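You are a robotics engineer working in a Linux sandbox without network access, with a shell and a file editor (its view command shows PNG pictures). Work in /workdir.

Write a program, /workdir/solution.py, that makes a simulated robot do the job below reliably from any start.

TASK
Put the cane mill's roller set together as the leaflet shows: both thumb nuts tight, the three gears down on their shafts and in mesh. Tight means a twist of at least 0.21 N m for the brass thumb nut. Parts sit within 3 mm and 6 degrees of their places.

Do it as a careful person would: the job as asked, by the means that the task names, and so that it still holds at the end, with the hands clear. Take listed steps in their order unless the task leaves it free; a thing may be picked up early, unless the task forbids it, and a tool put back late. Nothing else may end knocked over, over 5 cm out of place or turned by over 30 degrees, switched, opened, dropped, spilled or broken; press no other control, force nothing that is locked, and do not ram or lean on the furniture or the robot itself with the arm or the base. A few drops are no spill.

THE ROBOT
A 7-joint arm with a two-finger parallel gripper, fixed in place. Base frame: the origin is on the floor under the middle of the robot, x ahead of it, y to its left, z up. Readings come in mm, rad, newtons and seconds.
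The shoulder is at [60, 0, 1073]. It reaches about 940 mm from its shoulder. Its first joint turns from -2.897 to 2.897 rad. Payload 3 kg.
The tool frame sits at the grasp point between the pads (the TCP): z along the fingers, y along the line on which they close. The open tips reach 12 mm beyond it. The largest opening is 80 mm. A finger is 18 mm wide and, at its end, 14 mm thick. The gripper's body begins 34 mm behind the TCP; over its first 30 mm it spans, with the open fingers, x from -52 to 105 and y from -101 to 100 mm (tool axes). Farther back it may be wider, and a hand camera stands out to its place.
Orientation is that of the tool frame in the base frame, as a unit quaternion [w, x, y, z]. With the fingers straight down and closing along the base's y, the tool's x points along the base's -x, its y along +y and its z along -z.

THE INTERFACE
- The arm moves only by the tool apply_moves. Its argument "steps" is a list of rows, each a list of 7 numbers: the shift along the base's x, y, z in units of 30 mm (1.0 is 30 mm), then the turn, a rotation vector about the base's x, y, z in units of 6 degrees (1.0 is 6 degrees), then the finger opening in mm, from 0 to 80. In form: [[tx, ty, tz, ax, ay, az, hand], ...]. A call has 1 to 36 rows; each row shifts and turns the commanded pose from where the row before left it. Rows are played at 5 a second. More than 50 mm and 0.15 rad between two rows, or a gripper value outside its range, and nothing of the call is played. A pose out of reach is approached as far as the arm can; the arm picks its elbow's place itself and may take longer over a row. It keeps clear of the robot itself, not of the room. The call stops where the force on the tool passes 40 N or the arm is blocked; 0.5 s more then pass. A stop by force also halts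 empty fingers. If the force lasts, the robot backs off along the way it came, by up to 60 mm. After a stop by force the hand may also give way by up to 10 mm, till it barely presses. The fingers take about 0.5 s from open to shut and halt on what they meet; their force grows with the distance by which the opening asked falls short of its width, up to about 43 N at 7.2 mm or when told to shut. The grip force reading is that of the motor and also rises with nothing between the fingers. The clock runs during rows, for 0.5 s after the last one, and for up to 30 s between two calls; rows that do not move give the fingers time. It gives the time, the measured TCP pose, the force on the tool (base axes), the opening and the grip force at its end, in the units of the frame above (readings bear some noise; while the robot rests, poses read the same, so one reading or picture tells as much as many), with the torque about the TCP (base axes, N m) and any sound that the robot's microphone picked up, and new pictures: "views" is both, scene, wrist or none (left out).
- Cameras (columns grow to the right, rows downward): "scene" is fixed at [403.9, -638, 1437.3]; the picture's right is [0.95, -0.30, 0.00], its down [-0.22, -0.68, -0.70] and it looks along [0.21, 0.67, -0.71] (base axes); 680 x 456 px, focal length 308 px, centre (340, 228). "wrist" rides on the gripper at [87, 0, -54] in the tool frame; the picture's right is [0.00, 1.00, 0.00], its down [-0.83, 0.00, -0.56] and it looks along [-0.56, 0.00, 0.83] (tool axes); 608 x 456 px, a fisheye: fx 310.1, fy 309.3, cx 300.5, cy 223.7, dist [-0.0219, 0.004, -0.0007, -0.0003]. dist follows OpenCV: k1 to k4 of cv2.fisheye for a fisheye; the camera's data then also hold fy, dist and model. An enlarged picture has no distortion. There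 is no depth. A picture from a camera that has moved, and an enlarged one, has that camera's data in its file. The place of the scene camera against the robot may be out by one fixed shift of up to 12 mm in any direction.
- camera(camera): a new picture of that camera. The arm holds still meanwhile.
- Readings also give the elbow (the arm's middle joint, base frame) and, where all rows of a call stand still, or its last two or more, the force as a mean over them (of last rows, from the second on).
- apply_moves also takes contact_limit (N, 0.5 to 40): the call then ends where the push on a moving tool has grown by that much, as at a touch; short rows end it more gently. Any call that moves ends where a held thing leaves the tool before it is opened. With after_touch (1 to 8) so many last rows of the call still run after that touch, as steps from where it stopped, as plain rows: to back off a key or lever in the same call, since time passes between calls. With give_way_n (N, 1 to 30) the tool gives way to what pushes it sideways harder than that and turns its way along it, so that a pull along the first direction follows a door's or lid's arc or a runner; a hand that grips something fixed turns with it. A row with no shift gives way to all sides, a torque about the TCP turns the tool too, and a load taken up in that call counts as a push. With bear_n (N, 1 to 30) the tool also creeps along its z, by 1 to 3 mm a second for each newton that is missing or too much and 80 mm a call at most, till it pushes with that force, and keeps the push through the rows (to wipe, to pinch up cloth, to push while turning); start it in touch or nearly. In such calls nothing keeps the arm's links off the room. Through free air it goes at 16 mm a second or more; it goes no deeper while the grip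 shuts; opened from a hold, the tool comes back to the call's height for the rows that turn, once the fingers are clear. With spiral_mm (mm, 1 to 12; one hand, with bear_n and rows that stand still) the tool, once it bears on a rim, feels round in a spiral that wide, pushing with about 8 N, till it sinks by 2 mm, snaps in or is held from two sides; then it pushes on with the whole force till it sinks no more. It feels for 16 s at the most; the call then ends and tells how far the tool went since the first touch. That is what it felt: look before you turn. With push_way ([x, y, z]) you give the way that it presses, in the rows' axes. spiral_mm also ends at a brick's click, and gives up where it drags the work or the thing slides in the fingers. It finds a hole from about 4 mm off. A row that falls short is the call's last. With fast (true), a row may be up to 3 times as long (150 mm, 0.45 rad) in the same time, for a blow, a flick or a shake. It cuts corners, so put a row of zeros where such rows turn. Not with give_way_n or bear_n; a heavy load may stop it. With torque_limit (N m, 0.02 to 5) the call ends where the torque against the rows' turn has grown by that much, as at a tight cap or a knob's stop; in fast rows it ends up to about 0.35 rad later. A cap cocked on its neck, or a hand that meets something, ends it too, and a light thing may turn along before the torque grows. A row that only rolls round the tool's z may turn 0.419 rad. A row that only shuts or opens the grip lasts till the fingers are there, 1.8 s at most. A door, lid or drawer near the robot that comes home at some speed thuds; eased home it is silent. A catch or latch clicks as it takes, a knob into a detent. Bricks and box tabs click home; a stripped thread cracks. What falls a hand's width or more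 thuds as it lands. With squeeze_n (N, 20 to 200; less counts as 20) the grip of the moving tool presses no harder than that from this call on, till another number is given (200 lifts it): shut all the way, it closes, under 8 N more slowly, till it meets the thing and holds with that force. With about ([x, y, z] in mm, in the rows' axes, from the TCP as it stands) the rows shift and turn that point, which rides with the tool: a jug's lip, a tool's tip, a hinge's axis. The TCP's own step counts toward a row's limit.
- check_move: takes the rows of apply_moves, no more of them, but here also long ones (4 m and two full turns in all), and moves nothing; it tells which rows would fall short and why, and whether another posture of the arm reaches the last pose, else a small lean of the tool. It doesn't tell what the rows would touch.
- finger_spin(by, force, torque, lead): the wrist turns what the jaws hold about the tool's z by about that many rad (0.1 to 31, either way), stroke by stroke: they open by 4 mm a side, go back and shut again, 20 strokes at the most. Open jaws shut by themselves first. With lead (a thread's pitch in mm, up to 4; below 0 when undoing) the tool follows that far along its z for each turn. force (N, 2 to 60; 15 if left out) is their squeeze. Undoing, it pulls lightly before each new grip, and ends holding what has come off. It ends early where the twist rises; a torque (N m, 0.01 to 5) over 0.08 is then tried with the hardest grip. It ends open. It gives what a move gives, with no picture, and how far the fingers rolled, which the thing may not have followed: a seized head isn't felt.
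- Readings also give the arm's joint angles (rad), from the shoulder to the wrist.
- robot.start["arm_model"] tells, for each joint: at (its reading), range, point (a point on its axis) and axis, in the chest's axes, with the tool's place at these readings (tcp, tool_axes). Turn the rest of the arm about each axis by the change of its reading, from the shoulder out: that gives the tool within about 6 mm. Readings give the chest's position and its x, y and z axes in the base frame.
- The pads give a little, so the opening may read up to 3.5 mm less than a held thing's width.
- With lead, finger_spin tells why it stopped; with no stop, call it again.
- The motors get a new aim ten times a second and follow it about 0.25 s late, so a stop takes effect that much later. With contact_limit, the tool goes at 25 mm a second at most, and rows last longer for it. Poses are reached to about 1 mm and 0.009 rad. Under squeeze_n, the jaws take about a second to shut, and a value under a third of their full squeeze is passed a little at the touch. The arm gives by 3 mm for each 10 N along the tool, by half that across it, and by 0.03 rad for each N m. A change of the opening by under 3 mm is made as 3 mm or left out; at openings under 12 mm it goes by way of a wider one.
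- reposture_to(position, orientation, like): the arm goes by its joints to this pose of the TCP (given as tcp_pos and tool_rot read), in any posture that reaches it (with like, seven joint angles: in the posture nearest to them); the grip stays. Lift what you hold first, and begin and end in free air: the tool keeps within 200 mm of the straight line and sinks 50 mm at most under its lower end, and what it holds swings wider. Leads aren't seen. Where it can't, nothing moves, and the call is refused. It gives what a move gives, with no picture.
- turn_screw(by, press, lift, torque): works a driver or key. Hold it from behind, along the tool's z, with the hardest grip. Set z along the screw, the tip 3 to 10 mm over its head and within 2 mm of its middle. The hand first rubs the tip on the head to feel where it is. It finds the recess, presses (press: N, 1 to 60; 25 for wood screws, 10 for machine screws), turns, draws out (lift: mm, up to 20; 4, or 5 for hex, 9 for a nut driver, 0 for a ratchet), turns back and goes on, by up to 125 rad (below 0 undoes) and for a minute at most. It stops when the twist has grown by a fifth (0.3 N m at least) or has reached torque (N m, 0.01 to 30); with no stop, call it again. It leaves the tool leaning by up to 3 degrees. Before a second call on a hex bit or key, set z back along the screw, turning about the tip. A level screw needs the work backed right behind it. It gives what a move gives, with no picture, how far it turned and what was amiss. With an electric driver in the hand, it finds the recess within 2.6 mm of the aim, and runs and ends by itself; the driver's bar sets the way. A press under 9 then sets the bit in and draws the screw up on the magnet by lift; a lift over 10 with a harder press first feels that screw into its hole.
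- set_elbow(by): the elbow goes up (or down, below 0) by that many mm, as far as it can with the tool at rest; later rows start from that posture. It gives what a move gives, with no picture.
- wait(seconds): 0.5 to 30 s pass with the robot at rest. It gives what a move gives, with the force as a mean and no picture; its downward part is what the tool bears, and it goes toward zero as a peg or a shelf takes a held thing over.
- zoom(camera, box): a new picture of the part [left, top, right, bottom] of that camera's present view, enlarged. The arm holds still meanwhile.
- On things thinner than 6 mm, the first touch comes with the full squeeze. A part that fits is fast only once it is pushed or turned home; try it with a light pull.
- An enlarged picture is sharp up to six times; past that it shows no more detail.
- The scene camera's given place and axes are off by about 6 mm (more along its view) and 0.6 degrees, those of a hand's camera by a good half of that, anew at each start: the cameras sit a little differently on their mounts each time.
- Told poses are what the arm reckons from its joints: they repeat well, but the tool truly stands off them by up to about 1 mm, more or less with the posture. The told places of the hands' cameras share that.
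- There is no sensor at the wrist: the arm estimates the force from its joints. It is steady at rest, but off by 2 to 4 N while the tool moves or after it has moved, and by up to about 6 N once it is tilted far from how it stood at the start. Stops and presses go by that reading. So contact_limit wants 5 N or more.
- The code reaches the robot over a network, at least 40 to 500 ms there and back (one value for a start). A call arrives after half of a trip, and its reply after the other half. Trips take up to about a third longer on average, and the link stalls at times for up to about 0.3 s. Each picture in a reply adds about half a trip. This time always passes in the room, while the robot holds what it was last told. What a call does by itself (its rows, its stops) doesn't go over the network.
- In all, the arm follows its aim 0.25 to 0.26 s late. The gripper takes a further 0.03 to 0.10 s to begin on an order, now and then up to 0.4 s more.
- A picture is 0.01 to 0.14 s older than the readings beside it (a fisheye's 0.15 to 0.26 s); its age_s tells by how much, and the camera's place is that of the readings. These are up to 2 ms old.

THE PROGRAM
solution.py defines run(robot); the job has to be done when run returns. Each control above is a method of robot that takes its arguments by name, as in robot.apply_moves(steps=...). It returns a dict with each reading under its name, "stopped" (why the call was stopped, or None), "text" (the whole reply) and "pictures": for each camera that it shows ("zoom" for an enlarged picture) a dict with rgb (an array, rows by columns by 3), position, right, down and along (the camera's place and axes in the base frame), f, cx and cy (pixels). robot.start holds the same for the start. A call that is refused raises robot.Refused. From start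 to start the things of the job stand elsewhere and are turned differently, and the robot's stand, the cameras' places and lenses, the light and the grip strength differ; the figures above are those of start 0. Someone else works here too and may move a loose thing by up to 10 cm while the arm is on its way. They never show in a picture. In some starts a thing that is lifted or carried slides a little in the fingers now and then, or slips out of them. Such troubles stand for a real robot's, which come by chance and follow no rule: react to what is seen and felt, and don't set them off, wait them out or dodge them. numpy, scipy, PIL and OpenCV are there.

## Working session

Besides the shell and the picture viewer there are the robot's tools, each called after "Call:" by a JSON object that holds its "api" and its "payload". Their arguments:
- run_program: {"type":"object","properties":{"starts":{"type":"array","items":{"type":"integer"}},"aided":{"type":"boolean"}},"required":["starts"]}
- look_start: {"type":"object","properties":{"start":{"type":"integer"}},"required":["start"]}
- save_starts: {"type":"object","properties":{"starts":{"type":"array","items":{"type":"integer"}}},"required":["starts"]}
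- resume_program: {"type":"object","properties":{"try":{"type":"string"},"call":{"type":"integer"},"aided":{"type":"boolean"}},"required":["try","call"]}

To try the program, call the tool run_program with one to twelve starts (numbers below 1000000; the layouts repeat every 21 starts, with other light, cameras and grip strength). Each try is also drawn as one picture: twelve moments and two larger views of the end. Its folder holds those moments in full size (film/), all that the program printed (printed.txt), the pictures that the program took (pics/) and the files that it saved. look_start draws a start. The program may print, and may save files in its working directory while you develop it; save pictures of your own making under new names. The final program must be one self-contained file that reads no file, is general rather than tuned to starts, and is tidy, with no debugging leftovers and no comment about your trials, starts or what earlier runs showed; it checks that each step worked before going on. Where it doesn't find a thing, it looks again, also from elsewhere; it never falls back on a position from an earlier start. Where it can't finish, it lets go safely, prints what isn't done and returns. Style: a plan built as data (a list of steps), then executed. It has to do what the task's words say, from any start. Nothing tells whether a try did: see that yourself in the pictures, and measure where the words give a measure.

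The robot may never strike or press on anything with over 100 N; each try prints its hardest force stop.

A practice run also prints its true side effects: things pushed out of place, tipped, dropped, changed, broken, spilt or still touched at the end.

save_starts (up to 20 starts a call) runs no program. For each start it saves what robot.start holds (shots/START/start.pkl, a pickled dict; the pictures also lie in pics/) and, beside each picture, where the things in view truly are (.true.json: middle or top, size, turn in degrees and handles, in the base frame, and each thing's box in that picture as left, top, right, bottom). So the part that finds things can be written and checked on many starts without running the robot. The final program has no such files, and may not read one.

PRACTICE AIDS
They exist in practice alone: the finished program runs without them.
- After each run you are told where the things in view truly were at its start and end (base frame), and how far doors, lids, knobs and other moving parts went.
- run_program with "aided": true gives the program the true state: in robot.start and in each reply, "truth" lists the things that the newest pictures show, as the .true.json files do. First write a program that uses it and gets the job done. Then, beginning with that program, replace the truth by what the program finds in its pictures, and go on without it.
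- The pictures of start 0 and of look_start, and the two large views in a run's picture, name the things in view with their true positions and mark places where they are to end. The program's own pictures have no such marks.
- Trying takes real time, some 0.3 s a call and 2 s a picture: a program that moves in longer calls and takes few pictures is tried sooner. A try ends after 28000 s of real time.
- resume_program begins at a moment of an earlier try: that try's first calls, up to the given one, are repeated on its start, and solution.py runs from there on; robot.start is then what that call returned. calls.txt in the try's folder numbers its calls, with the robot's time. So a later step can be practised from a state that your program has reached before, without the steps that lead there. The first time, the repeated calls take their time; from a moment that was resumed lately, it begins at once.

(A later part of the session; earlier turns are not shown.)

```bash
cd /workdir; ls; wc -l src/*; cat x8.py
```

```text
base.py
build.sh
c1.py
c10.py
c11.py
c12.py
c13.py
c14.py
c15.py
c16.py
c17.py
c2.py
c3.py
c4.py
c5.py
c6.py
c7.py
c8.py
c9.py
d1.py
d2.py
d3.py
dev.py
e1.py
e2.py
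e3.py
e4.py
e5.py
f12.pkl
g1.py
g2.py
g3.py
g4.py
g5.py
geo.py
m12.pkl
m12_6.pkl
m12_7.pkl
mont.py
o1.txt
o2.txt
pics
runs
sc
shots
solution.py
src
start0
t1.py
t2.py
t3.py
t4.py
t5.py
t6.py
t7.py
t8.py
tab.py
v
vw.py
x1.py
x2.py
x3.py
x4.py
x5.py
x6.py
x7.py
x8.py
x_dev.py
x_log.py
x_t.py
  100 src/10_head.py
  269 src/20_shapes.py
  266 src/30_vision.py
  129 src/40_find.py
  159 src/50_arm.py
  268 src/60_scene.py
  122 src/70_grips.py
  211 src/75_hand.py
  283 src/80_fitter.py
 1807 total
KNOWN=('clock','tcp_pos','tool_rot','contact_force','mean force','moment','opening','finger_force','joint angles','elbow','chest position','chest axes','taken','stops so far',"joints allow a turn about the tool's z of")
def go(robot):
    resumed(robot); arm=Arm(robot); arm.hand=0; out=open('trace.txt','w')
    def say(*a,**k): print(*a,file=out,flush=True,**k)
    rd=Arm.read
    def read(self,r):
        extra=[l[:100] for l in r['text'].split('\n') if l.split(':')[0] not in KNOWN and l.strip()]
        if extra and 'stopped in' not in extra[0]: say('   EXTRA',extra)
        return rd(self,r)
    Arm.read=read
    def nut():
        r=robot.camera(camera='wrist'); T=r['truth']; t=min([t for t in T if 'nut' in t['name']],key=lambda t:np.linalg.norm(np.subtract(t['centre'],arm.tool[:3,3])))
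        return t
    def y(): return int(nut()['yaw'])
    t=nut(); say(t['centre'],t['foot_top_z'],arm.tool[:3,3]); xy=np.array([583.6,-16.5])
    def home(tw,z=870.2):
        arm.wind(upright_tool((*xy,z),arm.bearing(arm.tool[:3,3])+tw*DEG))
    def stroke(n,z=870.2,adv=0):
        home(180,z); arm.set_opening(0,squeeze_n=n); arm.roll(265*DEG,adv); m=arm.reply['moment'][2]; arm.set_opening(40); return '%d(%.2f)'%(y(),m)
    arm.go(shifted(arm.aim,-UP)); arm.roll(265*DEG,.92); arm.set_opening(40)
    last=y()
    for k in range(10):
        t=nut(); r=stroke(20,t['foot_top_z'][0]+16,.5); say(r,t['centre'],end=' ')
        if abs(wrap(y()-last,360))<25: break
        last=y()
    def undo():
        home(0); arm.set_opening(0,squeeze_n=200); arm.roll(-100*DEG); arm.set_opening(40); say('\nundone',y(),end=' ')
    def moments(n):
        home(100); arm.set_opening(0,squeeze_n=n); out=[]
        for k in range(12): arm.play([arm.aim@spun(j*3*DEG) for j in (1,2,3)]); out.append(arm.reply['moment'][2])
        arm.set_opening(40); return 'M%.2f+-%.2f y%d'%(np.mean(out),np.std(out),y())
    say('\n20:',stroke(20),stroke(20),moments(20))
    undo(); say('22:',stroke(22),stroke(22),stroke(22),moments(22))
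    def press(n,f):
        home(180,875); arm.set_opening(0,squeeze_n=n); arm.go(shifted(arm.aim,-f*.45*UP),stride=2); a='F%.0f z%.1f'%(arm.force[2],arm.tool[2,3]); arm.roll(120*DEG); a+=' F%.0f z%.1f M%.2f'%(arm.force[2],arm.tool[2,3],arm.reply['moment'][2]); arm.aim=arm.tool; arm.set_opening(40); return a+' y%d'%y()
    def slow(n):
        home(180); arm.set_opening(0,squeeze_n=n); arm.play([arm.aim@spun(j*4*DEG) for j in range(1,37)]); arm.set_opening(40); return y()
    def quick(n):
        home(180); arm.set_opening(0,squeeze_n=n); arm.play([arm.aim@spun(j*.44) for j in range(1,11)],fast=True); arm.set_opening(40); return y()
    def high(n,z): return stroke(n,z)
    for name,f in (('slow',lambda:slow(22)),('quick',lambda:quick(22)),('z866.8',lambda:high(22,866.8)),('z873',lambda:high(22,873)),('z877',lambda:high(22,877)),('press',lambda:press(22,25))):
        undo()
        try: say(name,f(),f(),f())
        except Exception as e: say(name,'ERR',str(e)[:80]); arm.aim=arm.tool; arm.set_opening(40)
    for n in (26,32,40):
        undo(); say(n,stroke(n),stroke(n),stroke(n),moments(n))
```

Call:
{"api": "resume_program", "payload": {"try": "023_start22", "call": 280, "aided": true}}

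```text
start 22: the program crashed; ended at 1076 s after 328 calls; force stops 1, the hardest at 61 N; side effects: cm nut1 is still touched; picture: runs/032_start22/film.png
truly, at the start (base frame, mm): cane mill frame middle [664.0, -57.0, 800.0], turned -27.0 degrees; large mill roller middle [701.0, 64.0, 767.0], turned -159.0 degrees; brass bush middle [636.0, -266.0, 751.0], turned 2.0 degrees; large gear middle [567.0, -354.0, 755.0], turned -88.0 degrees; small mill roller middle [699.0, 389.0, 803.0], turned 89.0 degrees; brass bush middle [639.0, -351.0, 751.0], turned 2.0 degrees; small gear middle [564.0, -266.0, 755.0], turned -71.0 degrees; small mill roller middle [717.0, 150.0, 803.0], turned -173.0 degrees; brass bush middle [642.0, -436.0, 751.0], turned 2.0 degrees; small gear middle [570.0, -442.0, 755.0], turned -54.0 degrees; bearing plate middle [747.0, -442.0, 770.0], turned -141.0 degrees; brass thumb nut middle [589.0, 360.0, 753.0], turned -174.0 degrees; brass thumb nut middle [696.0, 263.0, 753.0], turned -131.0 degrees
truly, at the end (base frame, mm): cane mill frame middle [676.0, -51.0, 800.0], turned -34.0 degrees; large mill roller middle [686.0, -36.0, 822.0], turned 16.0 degrees; brass bush middle [636.0, -266.0, 751.0], turned 2.0 degrees; large gear middle [567.0, -354.0, 755.0], turned -88.0 degrees; small mill roller middle [697.0, -85.0, 822.0], turned 27.0 degrees; brass bush middle [639.0, -351.0, 751.0], turned 2.0 degrees; small gear middle [564.0, -266.0, 755.0], turned -71.0 degrees; small mill roller middle [637.0, -45.0, 822.0], turned 155.0 degrees; brass bush middle [642.0, -436.0, 751.0], turned 2.0 degrees; small gear middle [570.0, -442.0, 755.0], turned -54.0 degrees; bearing plate middle [674.0,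 -54.0, 863.0], turned -34.0 degrees; brass thumb nut middle [749.0, -102.0, 863.0], turned -74.0 degrees; brass thumb nut middle [601.0, -2.0, 863.0], turned -21.0 degrees; roller tray middle [667.0, 260.0, 748.0], turned -87.0 degrees; gear tray middle [669.0, -351.0, 748.0], turned -88.0 degrees; leaflet middle [958.0, -23.0, 873.0], turned -86.0 degrees
Traceback (most recent call last):
  File "solution.py", line 1831, in run
    try: go(robot)
         ~~^^^^^^^
  File "solution.py", line 1881, in go
    undo(); say(n,stroke(n),stroke(n),stroke(n),moments(n))
                  ~~~~~~^^^
  File "solution.py", line 1854, in stroke
    home(180,z); arm.set_opening(0,squeeze_n=n); arm.roll(265*DEG,adv); m=arm.reply['moment'][2]; arm.set_opening(40); return '%d(%.2f)'%(y(),m)
                                                 ~~~~~~~~^^^^^^^^^^^^^
  File "solution.py", line 894, in roll
    raise Trouble(f'the wrist was stopped: {stopped}')
<run_path>.Trouble: the wrist was stopped: stopped in row 9: the held thing left the tool; the commanded pose is now the measured one
```

```bash
cd /workdir; cat runs/032_start22/trace.txt; ls runs/032_start22; tail -60 runs/032_start22/calls.txt | cut -c1-200
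```

```text
[583.0, -17.0, 869.0] [860.0, 878.0] [585.1 -17.4 875.8]
-162(0.11) [583.0, -17.0, 868.0] -72(0.01) [583.0, -17.0, 867.0] 19(-0.04) [583.0, -17.0, 866.0] 108(0.10) [583.0, -17.0, 865.0] -162(-0.05) [583.0, -17.0, 864.0] -9(0.21) [583.0, -17.0, 863.0] -13(-0.05) [583.0, -17.0, 863.0] 
20: -13(-0.08) -15(0.03) M0.13+-0.12 y-15

undone 83 22: -13(0.00) -14(-0.12) -15(-0.11) M0.14+-0.12 y-16

undone 83 slow -8 -9 -9

undone 84 quick -14 -16 -17

undone 83 z866.8 -12(0.10) -14(0.04) -16(-0.01)

undone 84 z873 -12(-0.25) -14(-0.18) -16(0.03)

undone 83 z877 -8(0.02) -9(0.21) -9(0.18)

undone 86 press ERR the wrist was stopped: stopped in row 4: the force on the tool passed its limit 

undone -23 26 -23(0.09) -25(0.21) -26(0.32) M0.17+-0.15 y-27

undone 53 calls.txt
film
film.png
log.pkl
pics
printed.txt
solution.py
trace.txt
549 985.7 s apply_moves
550 987.7 s apply_moves
551 988.0 s camera
552 990.1 s apply_moves
553 991.0 s apply_moves
554 992.6 s apply_moves
555 994.5 s apply_moves
556 996.0 s apply_moves
557 997.1 s apply_moves
558 999.3 s apply_moves
559 1000.4 s apply_moves
560 1001.6 s apply_moves
561 1003.3 s apply_moves
562 1004.9 s apply_moves
563 1005.2 s camera
564 1006.9 s apply_moves
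565 1007.8 s apply_moves
566 1009.2 s apply_moves
567 1012.6 s apply_moves
568 1014.1 s apply_moves
569 1014.4 s camera
570 1017.9 s apply_moves
571 1018.9 s apply_moves
572 1020.2 s apply_moves
573 1023.6 s apply_moves
574 1025.2 s apply_moves
575 1025.4 s camera
576 1028.9 s apply_moves
577 1029.9 s apply_moves
578 1031.3 s apply_moves
579 1034.7 s apply_moves
580 1036.7 s apply_moves
581 1036.9 s camera
582 1039.6 s apply_moves
583 1040.6 s apply_moves
584 1041.9 s apply_moves
585 1043.3 s apply_moves
586 1045.2 s apply_moves
587 1046.6 s apply_moves
588 1048.4 s apply_moves
589 1049.8 s apply_moves
590 1051.2 s apply_moves
591 1052.5 s apply_moves
592 1053.9 s apply_moves
593 1055.8 s apply_moves
594 1057.1 s apply_moves
595 1058.5 s apply_moves
596 1059.9 s apply_moves
597 1061.5 s apply_moves
598 1061.7 s camera
599 1062.8 s apply_moves
600 1063.8 s apply_moves
601 1064.9 s apply_moves
602 1066.7 s apply_moves
603 1068.1 s apply_moves
604 1068.3 s camera
605 1070.8 s apply_moves
606 1071.8 s apply_moves
607 1073.1 s apply_moves
608 1075.8 s apply_moves
```

```bash
cd /workdir; cat src/10_head.py src/50_arm.py src/75_hand.py
```

```text
"""Assembles the cane mill's roller set in the order of its leaflet.

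Every part is found by matching its edges in the hand camera's pictures, taken,
measured again in the fingers, and felt into its place.  Units: mm, rad, N.
"""
import functools
import itertools
from collections import namedtuple

import cv2
import numpy as np
from scipy.optimize import least_squares
from scipy.spatial.transform import Rotation

DEG = np.pi / 180
EX, EY, UP = np.eye(3)


class Trouble(Exception):
    """A step did not work out."""


# ---------------------------------------------------------------- poses

def turn(vector):
    return cv2.Rodrigues(np.asarray(vector, float))[0]


def turn_of(axes):
    return Rotation.from_matrix(axes).as_rotvec()


def pose(place=(0, 0, 0), axes=np.eye(3)):
    result = np.eye(4)
    result[:3, :3], result[:3, 3] = axes, place
    return result


def spun(angle, axis=UP):
    return pose(axes=turn(np.multiply(axis, angle)))


def flat(x, y, z, yaw=0.0):
    return pose((x, y, z), turn((0, 0, yaw)))


def levelled(where):
    return flat(*where[:3, 3], heading(where[:3, 0]))


def shifted(start, by):
    return pose(start[:3, 3] + by, start[:3, :3])


def inverse(forward):
    return pose(-forward[:3, :3].T @ forward[:3, 3], forward[:3, :3].T)


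def carry(where, points):
    return np.asarray(points, float) @ where[:3, :3].T + where[:3, 3]


def unit(vector):
    return vector / np.maximum(np.linalg.norm(vector, axis=-1, keepdims=True), 1e-9)


def heading(vector):
    return float(np.arctan2(vector[1], vector[0]))


def level(angle):
    return np.array([np.cos(angle), np.sin(angle), 0.0])


def wrap(angle, period=2 * np.pi):
    return (angle + period / 2) % period - period / 2


def tilt(where):
    return float(np.arccos(np.clip(where[2, 2], -1, 1)))


def apart(one, other):
    """Level distance between two poses."""
    return float(np.linalg.norm(one[:2, 3] - other[:2, 3]))


def swing(source, target):
    """The shortest rotation that takes one direction to another."""
    normal = np.cross(source, target)
    return turn(unit(normal) * np.arctan2(np.linalg.norm(normal), source @ target))


def span(half, step):
    count = int(round(half / step))
    return np.arange(-count, count + 1) * step


def square_grid(half, step):
    return np.array([(x, y, 0.0) for x in span(half, step) for y in span(half, step)])


# ---------------------------------------------------------------- the arm

DOWN = np.diag([-1.0, 1.0, -1.0])
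TWIST_RANGE = (-108 * DEG, 198 * DEG)
ARM_LENGTH, FULL_LENGTH, WRIST_BEHIND, WRIST_ASIDE = 714.0, 719.5, 207.0, 88.0


def upright_tool(place, yaw):
    return pose(place, turn(yaw * UP) @ DOWN)


def viewpoint(point, distance, yaw, pitch=0.0):
    """The tool's pose that has a point in the middle of the camera's free view."""
    tool = upright_tool((0, 0, 0), yaw) @ spun(pitch, EY)
    return shifted(tool, point - carry(tool @ HAND_CAMERA, distance * unit(np.array([0, -0.12, 1]))))


class Arm:
    """Moves the tool by poses and takes pictures with the hand camera."""

    def __init__(self, robot):
        self.robot = robot
        self.shoulder = np.add(robot.start['chest position'], robot.start['arm_model']['point'][1])
        self.lens = robot.start['pictures']['wrist']
        self.mount = np.zeros(6)
        self.read(robot.start)
        self.aim, self.hand = self.tool, min(self.opening, 80.0)

    def read(self, reply):
        w, *xyz = reply['tool_rot']
        self.tool = pose(reply['tcp_pos'], Rotation.from_quat([*xyz, w]).as_matrix())
        self.opening, self.force = reply['opening'], np.array(reply['contact_force'])
        self.reply, self.moved = reply, True
        return reply

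    def bearing(self, place):
        return heading(place - self.shoulder)

    def distance(self, place):
        return float(np.linalg.norm((place - self.shoulder)[:2]))

    def attitude(self, tool):
        """The tool's yaw, counted as the wrist has to wind up for it, and its lean in its own axes."""
        lean = swing(-UP, tool[:3, 2])
        bearing = self.bearing(tool[:3, 3] - 150 * tool[:3, 2])
        middle = bearing + np.mean(TWIST_RANGE)
        yaw = middle + wrap(heading(-lean.T @ tool[:3, 0]) - middle)
        return yaw, turn(-yaw * UP) @ turn_of(lean), yaw - bearing

    def stretch(self, tool):
        """How far from the shoulder the wrist has to be for a pose."""
        along = tool[:3, 2]
        back = tool[:3, 3] - WRIST_BEHIND * along - self.shoulder
        return float(np.linalg.norm(back - WRIST_ASIDE * unit(back - (back @ along) * along)))

    def drawn_in(self, tool, distance=np.inf):
        """The pose moved toward the robot till it is in easy reach and within the distance."""
        while self.stretch(tool) > ARM_LENGTH - 6 or self.distance(tool[:3, 3]) > distance:
            tool = shifted(tool, -3 * level(self.bearing(tool[:3, 3])))
        return tool

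    def station(self, bearing, distance, height):
        return upright_tool((*(self.shoulder + distance * level(bearing))[:2], height), bearing)

    def between(self, start, end, stride=45.0, turning=0.135):
        """Poses on the way from start (left out) to end, along an arc round the robot."""
        first, last = (np.r_[self.bearing(tool[:3, 3]), self.distance(tool[:3, 3]), tool[2, 3], np.hstack(
            self.attitude(tool)[:2])] for tool in (start, end))
        change = last - first
        length = np.linalg.norm(change[:3] * (max(first[1], last[1]), 1, 1))
        count = int(max(1, np.ceil(length / stride), np.ceil(np.linalg.norm(change[3:]) / turning)))
        return [pose((*(self.shoulder + distance * level(bearing))[:2], height), turn(yaw * UP) @ turn(lean) @ DOWN)
                for bearing, distance, height, yaw, *lean in np.linspace(first, last, count + 1)[1:]]

    def rows(self, poses):
        return [[*map(float, (b[:3, 3] - a[:3, 3]) / 30), *map(float, turn_of(b[:3, :3] @ a[:3, :3].T) / (6 * DEG)),
                 float(self.hand)] for a, b in zip([self.aim, *poses], poses)]

    def play(self, poses, **options):
        """Runs through the poses; gives the reason if it was stopped."""
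        for first in range(0, len(poses), 36):
            batch = poses[first:first + 36]
            stopped = self.read(self.robot.apply_moves(steps=self.rows(batch), **options))['stopped']
            self.aim = batch[-1]
            if stopped or 'bear_n' in options or 'give_way_n' in options:
                self.aim = self.tool
            if stopped:
                return stopped
        return None

    def go(self, *targets, stride=45.0, opening=None, **options):
        if opening is not None:
            self.hand = float(np.clip(opening, 0, 80))
        poses = [self.aim]
        for target in targets:
            if not np.allclose(poses[-1], target, atol=1e-6):
                poses += self.between(poses[-1], target, stride)
        return self.play(poses[1:] or poses, **options)

    def miss(self, target):
        return (float(np.linalg.norm(target[:3, 3] - self.tool[:3, 3])),
                float(np.linalg.norm(turn_of(target[:3, :3] @ self.tool[:3, :3].T))))

    def reach(self, *targets, **options):
        """A move through free air that has to arrive."""
        for _ in range(3):
            stopped = self.go(*targets, **options)
            if stopped:
                raise Trouble(f'the arm was stopped: {stopped}')
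            shift, angle = self.miss(targets[-1])
            if shift < 1.2 and angle < 0.6 * DEG:
                self.aim = shifted(self.aim, 0.3 * (self.tool - self.aim)[:3, 3])
                return
            self.aim, targets = self.tool, targets[-1:]
        if shift > 3 or angle > 2 * DEG:
            raise Trouble('the arm fell short of a pose')

    def set_opening(self, opening, **options):
        self.hand = float(np.clip(opening, 0, 80))
        return self.play([self.aim], **options)

    def roll(self, angle, advance=0.0):
        """A quick turn about the tool's own axis; the tool advances that little way along it."""
        count = int(abs(angle) / 0.38) + 1
        stopped = self.play([self.aim @ pose(share * advance * UP) @ spun(share * angle)
                             for share in np.arange(1, count + 1) / count])
        if stopped:
            raise Trouble(f'the wrist was stopped: {stopped}')

    def wind(self, target, **options):
        """Goes to a nearby pose that lies far round the tool's own axis."""
        self.roll(self.attitude(self.aim)[0] - self.attitude(target)[0])
        return self.go(target, **options)

    def wait(self, seconds):
        self.read(self.robot.wait(seconds=seconds))
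        self.moved = False

    def look(self, point, half):
        """An enlarged picture of what lies within `half` mm of a point."""
        lens = self.lens
        local = carry(inverse(self.tool @ HAND_CAMERA), point)
        angle = np.arctan2(np.linalg.norm(local[:2]), local[2])
        size = np.clip(1.1 * half * lens['f'] / np.linalg.norm(local), 45, 200)
        middle = unit(local[:2]) * angle * (1 + lens['dist'][0] * angle ** 2) * lens['f'] + (lens['cx'], lens['cy'])
        middle = np.clip(middle, size, np.array(lens['rgb'].shape[1::-1]) - size)
        return self.zoom([*(middle - size), *(middle + size)])

    def zoom(self, box):
        """A picture is older than the readings beside it, so the arm first comes to rest."""
        if self.moved:
            self.wait(0.5)
        picture = self.robot.zoom(camera='wrist', box=[int(edge) for edge in box])['pictures']['zoom']
        camera = np.array([picture[k] for k in ('right', 'down', 'along')]).T
        axes = turn(turn_of(camera @ HAND_CAMERA[:3, :3].T))
        place = (self.tool[:3, 3] + picture['position'] - axes @ HAND_CAMERA[:3, 3]) / 2
        return View(picture, self.mount, pose(place, axes), self.opening)


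# ---------------------------------------------------------------- taking, holding and letting go

SLID, SWUNG = (0.04, 0.3, 2, 0.004, 0.001, 0.03), (3, 0.3, 2, 0.01, 0.1, 0.05)
HOVER, CLOSE_UP = 55.0, 24.0
SOFT_GRIP, FULL_GRIP = 20, 200
WOUND_UP, STROKE, NUT_OPENING = 180 * DEG, 265 * DEG, 40.0


def backed(tool, by):
    return tool @ pose((0, 0, -by))


def followed(tool, shape, before, after):
    """The tool's pose moved along with a part; the turn of a round part about its own axis is left out."""
    if shape is not PLATE:
        after = pose(after[:3, 3], swing(before[:3, 2], after[:3, 2]) @ before[:3, :3])
    return after @ inverse(before) @ tool


def centred(shape, hold):
    """A part's pose in the tool's axes once the pads have squared it up between them."""
    line = hold @ pose((0, TAB_Y, 0)) if shape is PLATE else hold
    point = line[:3, 3] + line[:3, 2] * ((PAD_MIDDLE * UP - line[:3, 3]) @ line[:3, 2])
    if shape is PLATE:
        squared = swing(hold[:3, 1], EY * np.sign(hold[1, 1]))
    else:
        squared = swing(hold[:3, 2], unit(hold[:3, 2] * (1, 0, 1)))
    return pose(point * (1, 0, 1), squared) @ pose(-point) @ hold


class Hand:
    """Takes parts, keeps track of how they sit in the fingers, and lets them go."""

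    def __init__(self, scene):
        self.scene, self.arm = scene, scene.arm
        self.grip, self.shunned = None, []

    def sight(self, part, views, within):
        """Measures a loose part again with one more view; searches for it if it is no longer there."""
        scene, shape = self.scene, part.shape
        views.append(self.arm.look(part.middle, shape.size + within + 6))
        rest, blockers = rests_of(shape)[part.lying and shape in ROLLERS], scene.things(but=part)
        match = locate(shape, part.pose, views, within, 0.15 if shape is PLATE else np.pi, rest.freedom, blockers,
                       rock=rest.rock / 2)
        if merit(shape, match, views[-1:], blockers) < 0.42:
            scene.loose.remove(part)
            scene.search(shape, part.middle)
            raise Trouble(f'the {shape.name} was not where it had been')
        part.pose = match.pose
        sunk = scene.support(part.middle) - part.pose[2, 3]
        if abs(sunk) < 2 and tilt(part.pose) < 1 * DEG:
            part.pose = fit(shape, shifted(levelled(part.pose), sunk * UP), views, RESTING, 1.5, blockers).pose

    def approach(self, shape, seat):
        """Brings the open fingers just short of a part of that kind; gives the part and the pose to take it in."""
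        scene, arm = self.scene, self.arm
        if not any(part.shape is shape for part in scene.loose):
            scene.search(shape)
        parts = [part for part in scene.loose if part.shape is shape]
        if not parts:
            raise Trouble(f'no {shape.name} was found')
        for _ in range(3):
            part, self.grip, opening = choose_grip(scene, parts, seat, self.shunned)
            parts, planned, views = [part], part.pose, []
            scene.travel(backed(planned @ self.grip.tool, HOVER), opening)
            self.sight(part, views, 14)
            tool = followed(planned @ self.grip.tool, shape, planned, part.pose)
            if awkwardness(arm, tool) + crowding(scene, tool, opening) < np.inf:
                break
        arm.reach(backed(tool, CLOSE_UP))
        self.sight(part, views, 4)
        return part, followed(planned @ self.grip.tool, shape, planned, part.pose)

    def take(self, shape, seat):
        scene, arm = self.scene, self.arm
        part, tool = self.approach(shape, seat)
        opening = arm.hand
        arm.go(tool, stride=8, contact_limit=10)
        if arm.miss(tool)[0] < 3.5:
            arm.set_opening(0, squeeze_n=FULL_GRIP)
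        if not self.gripping():
            self.shunned.append(tool)
            arm.set_opening(opening)
            arm.reach(backed(tool, HOVER))
            raise Trouble(f'the fingers did not get round the {shape.name}')
        scene.loose.remove(part)
        scene.held = Part(shape, centred(shape, inverse(arm.tool) @ part.pose))
        if part.lying and self.grip.lasting:
            self.raise_roller()
        else:
            arm.reach(shifted(arm.aim, 30 * UP), stride=10)
            self.measure()

    def gripping(self):
        return self.arm.hand == 0 and abs(self.arm.opening - self.grip.width + 1) < 4.2

    def measure(self, sway=10 * DEG):
        """Finds how the part sits in the fingers now; gives how far its foot has moved there."""
        arm, held = self.arm, self.scene.held
        view = arm.look(carry(arm.tool, held.middle if sway < 1 else (0, 0, 30)), held.shape.size + 10 + 20 * sway)
        if not self.gripping():
            raise Trouble(f'the {held.shape.name} left the fingers')
        start, pads, closing = view.tool @ held.pose, view.tool @ pose(PAD_MIDDLE * UP), view.tool[:3, 1]
        across = unit(np.cross(closing, UP))
        axes = np.array([across, closing, np.cross(across, closing)]).T
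        slid, _ = best_of(held.shape, [view], [start], np.outer(span(14, 1), axes[:, 2]), 1.5)
        swings = [pads @ spun(angle, EY) @ inverse(pads) @ start for angle in span(sway, 2.5 * DEG)]
        swung, _ = best_of(held.shape, [view], swings, square_grid(9, 1.5) @ axes[:, [0, 2, 1]].T, 1.5)
        matches = [fit(held.shape, guess, [view], freedom, 2, axes=axes) for guess, freedom in ((slid, SLID), (swung, SWUNG))]
        worths = [merit(held.shape, match, [view], ()) for match in matches]
        if max(worths) < 0.5 and sway < 1:
            return self.measure(100 * DEG)
        if max(worths) < 0.38:
            raise Trouble(f'the {held.shape.name} could not be made out in the fingers')
        before, held.pose = held.pose, inverse(view.tool) @ matches[int(worths[1] > worths[0] + 0.07)].pose
        return float(np.linalg.norm((held.pose - before)[:3, 3]))

    def raise_roller(self):
        """Lets a roller that was lying swing down in a soft grip till it hangs in line with the fingers."""
        scene, arm = self.scene, self.arm
        arm.set_opening(0, squeeze_n=SOFT_GRIP)
        arm.reach(arm.drawn_in(shifted(arm.aim, 120 * UP)), stride=8)
        self.measure(100 * DEG)
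        place = (*arm.aim[:2, 3], scene.level + TRAVEL_HEIGHT + 105)
        yaw = arm.bearing(place) + np.clip(arm.attitude(arm.aim)[2], -70 * DEG, 110 * DEG)
        start, pitch = arm.drawn_in(upright_tool(place, yaw), 620), 0.0
        scene.travel(start)
        for _ in range(5):
            arm.wait(1.0)
            self.measure(40 * DEG)
            foot = -scene.held.pose[:3, 2]
            slant = np.arctan2(foot[0], foot[2])
            if abs(slant) < 7 * DEG or abs(pitch) == MOST_LEAN:
                break
            pitch = np.clip(pitch + slant, -MOST_LEAN, MOST_LEAN)
            arm.reach(start @ spun(pitch, EY))
        arm.set_opening(0, squeeze_n=FULL_GRIP)
        arm.reach(start)
        self.measure()

    def tool_for(self, goal, height=0.0):
        return shifted(goal @ inverse(self.scene.held.pose), height * UP)

    def lower(self, goal, height, limit=6.5, stride=2.0):
        """Lowers the part to a height over its goal or till it bears; gives the height that it has reached."""
        arm, hold = self.arm, self.scene.held.pose
        target = pose(goal[:3, 3] + height * UP - arm.tool[:3, :3] @ hold[:3, 3], arm.aim[:3, :3])
        arm.go(target, stride=stride, contact_limit=limit)
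        return self.height_over(goal)

    def height_over(self, goal):
        if not self.gripping():
            raise Trouble(f'the {self.scene.held.shape.name} left the fingers')
        return (self.arm.tool @ self.scene.held.pose - goal)[2, 3]

    def wound(self, foot, twist):
        """The pose for gripping a nut with its foot at that place, with the wrist wound up so far."""
        return upright_tool(foot + (HANDLES[NUT][1] + PAD_HALF + PAD_MIDDLE) * UP, self.arm.bearing(foot) + twist)

    def stroke(self, drop):
        """Turns the nut through the wrist's range and opens; once it is tight, the pads slip on it."""
        arm = self.arm
        arm.set_opening(0, squeeze_n=FULL_GRIP)
        if not self.gripping():
            raise Trouble('the nut is not between the fingers')
        arm.roll(shifted(arm.aim @ spun(STROKE), -drop * UP), STROKE)
        arm.set_opening(NUT_OPENING)

    def resists(self, twist):
        """Whether the nut bears that twist without turning."""
        arm, start = self.arm, self.arm.aim
        arm.set_opening(0, squeeze_n=FULL_GRIP)
        stopped = arm.play([start @ spun(k * 1.5 * DEG) for k in range(1, 9)], torque_limit=twist)
        arm.set_opening(NUT_OPENING)
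        return bool(stopped) and 'torque' in stopped

    def let_go(self, opening):
        arm = self.arm
        arm.set_opening(opening)
        self.scene.held = None
        arm.reach(backed(arm.aim, HOVER), stride=15)

    def set_down(self):
        """Puts the part on a clear spot, where it can be taken in a better grip."""
        scene, shape = self.scene, self.scene.held.shape
        choice = choose_goal(scene, bench_goals(scene, not self.grip.lasting), self.grip.width)
        if choice is None:
            raise Trouble(f'there is no place to set the {shape.name} down')
        goal, opening = choice
        scene.travel(self.tool_for(goal, 30))
        self.measure()
        self.arm.reach(self.tool_for(goal, 10))
        self.lower(goal, -3)
        scene.loose.append(Part(shape, self.arm.tool @ scene.held.pose))
        self.let_go(opening)

    def recover(self):
        """After any trouble: gets clear of the work, and looks for a part that has left the fingers."""
        scene, arm = self.scene, self.arm
        arm.wait(1.0)
        arm.aim, place = arm.tool, arm.tool[:3, 3]
        lost = scene.held if not self.gripping() else None
        if lost:
            scene.held = None
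        if arm.hand == 0 and not scene.held:
            arm.set_opening(self.grip.width + 8)
        arm.go(arm.drawn_in(shifted(arm.aim, 45 * UP)), stride=10, contact_limit=20)
        if lost:
            scene.search(lost.shape, place)
```

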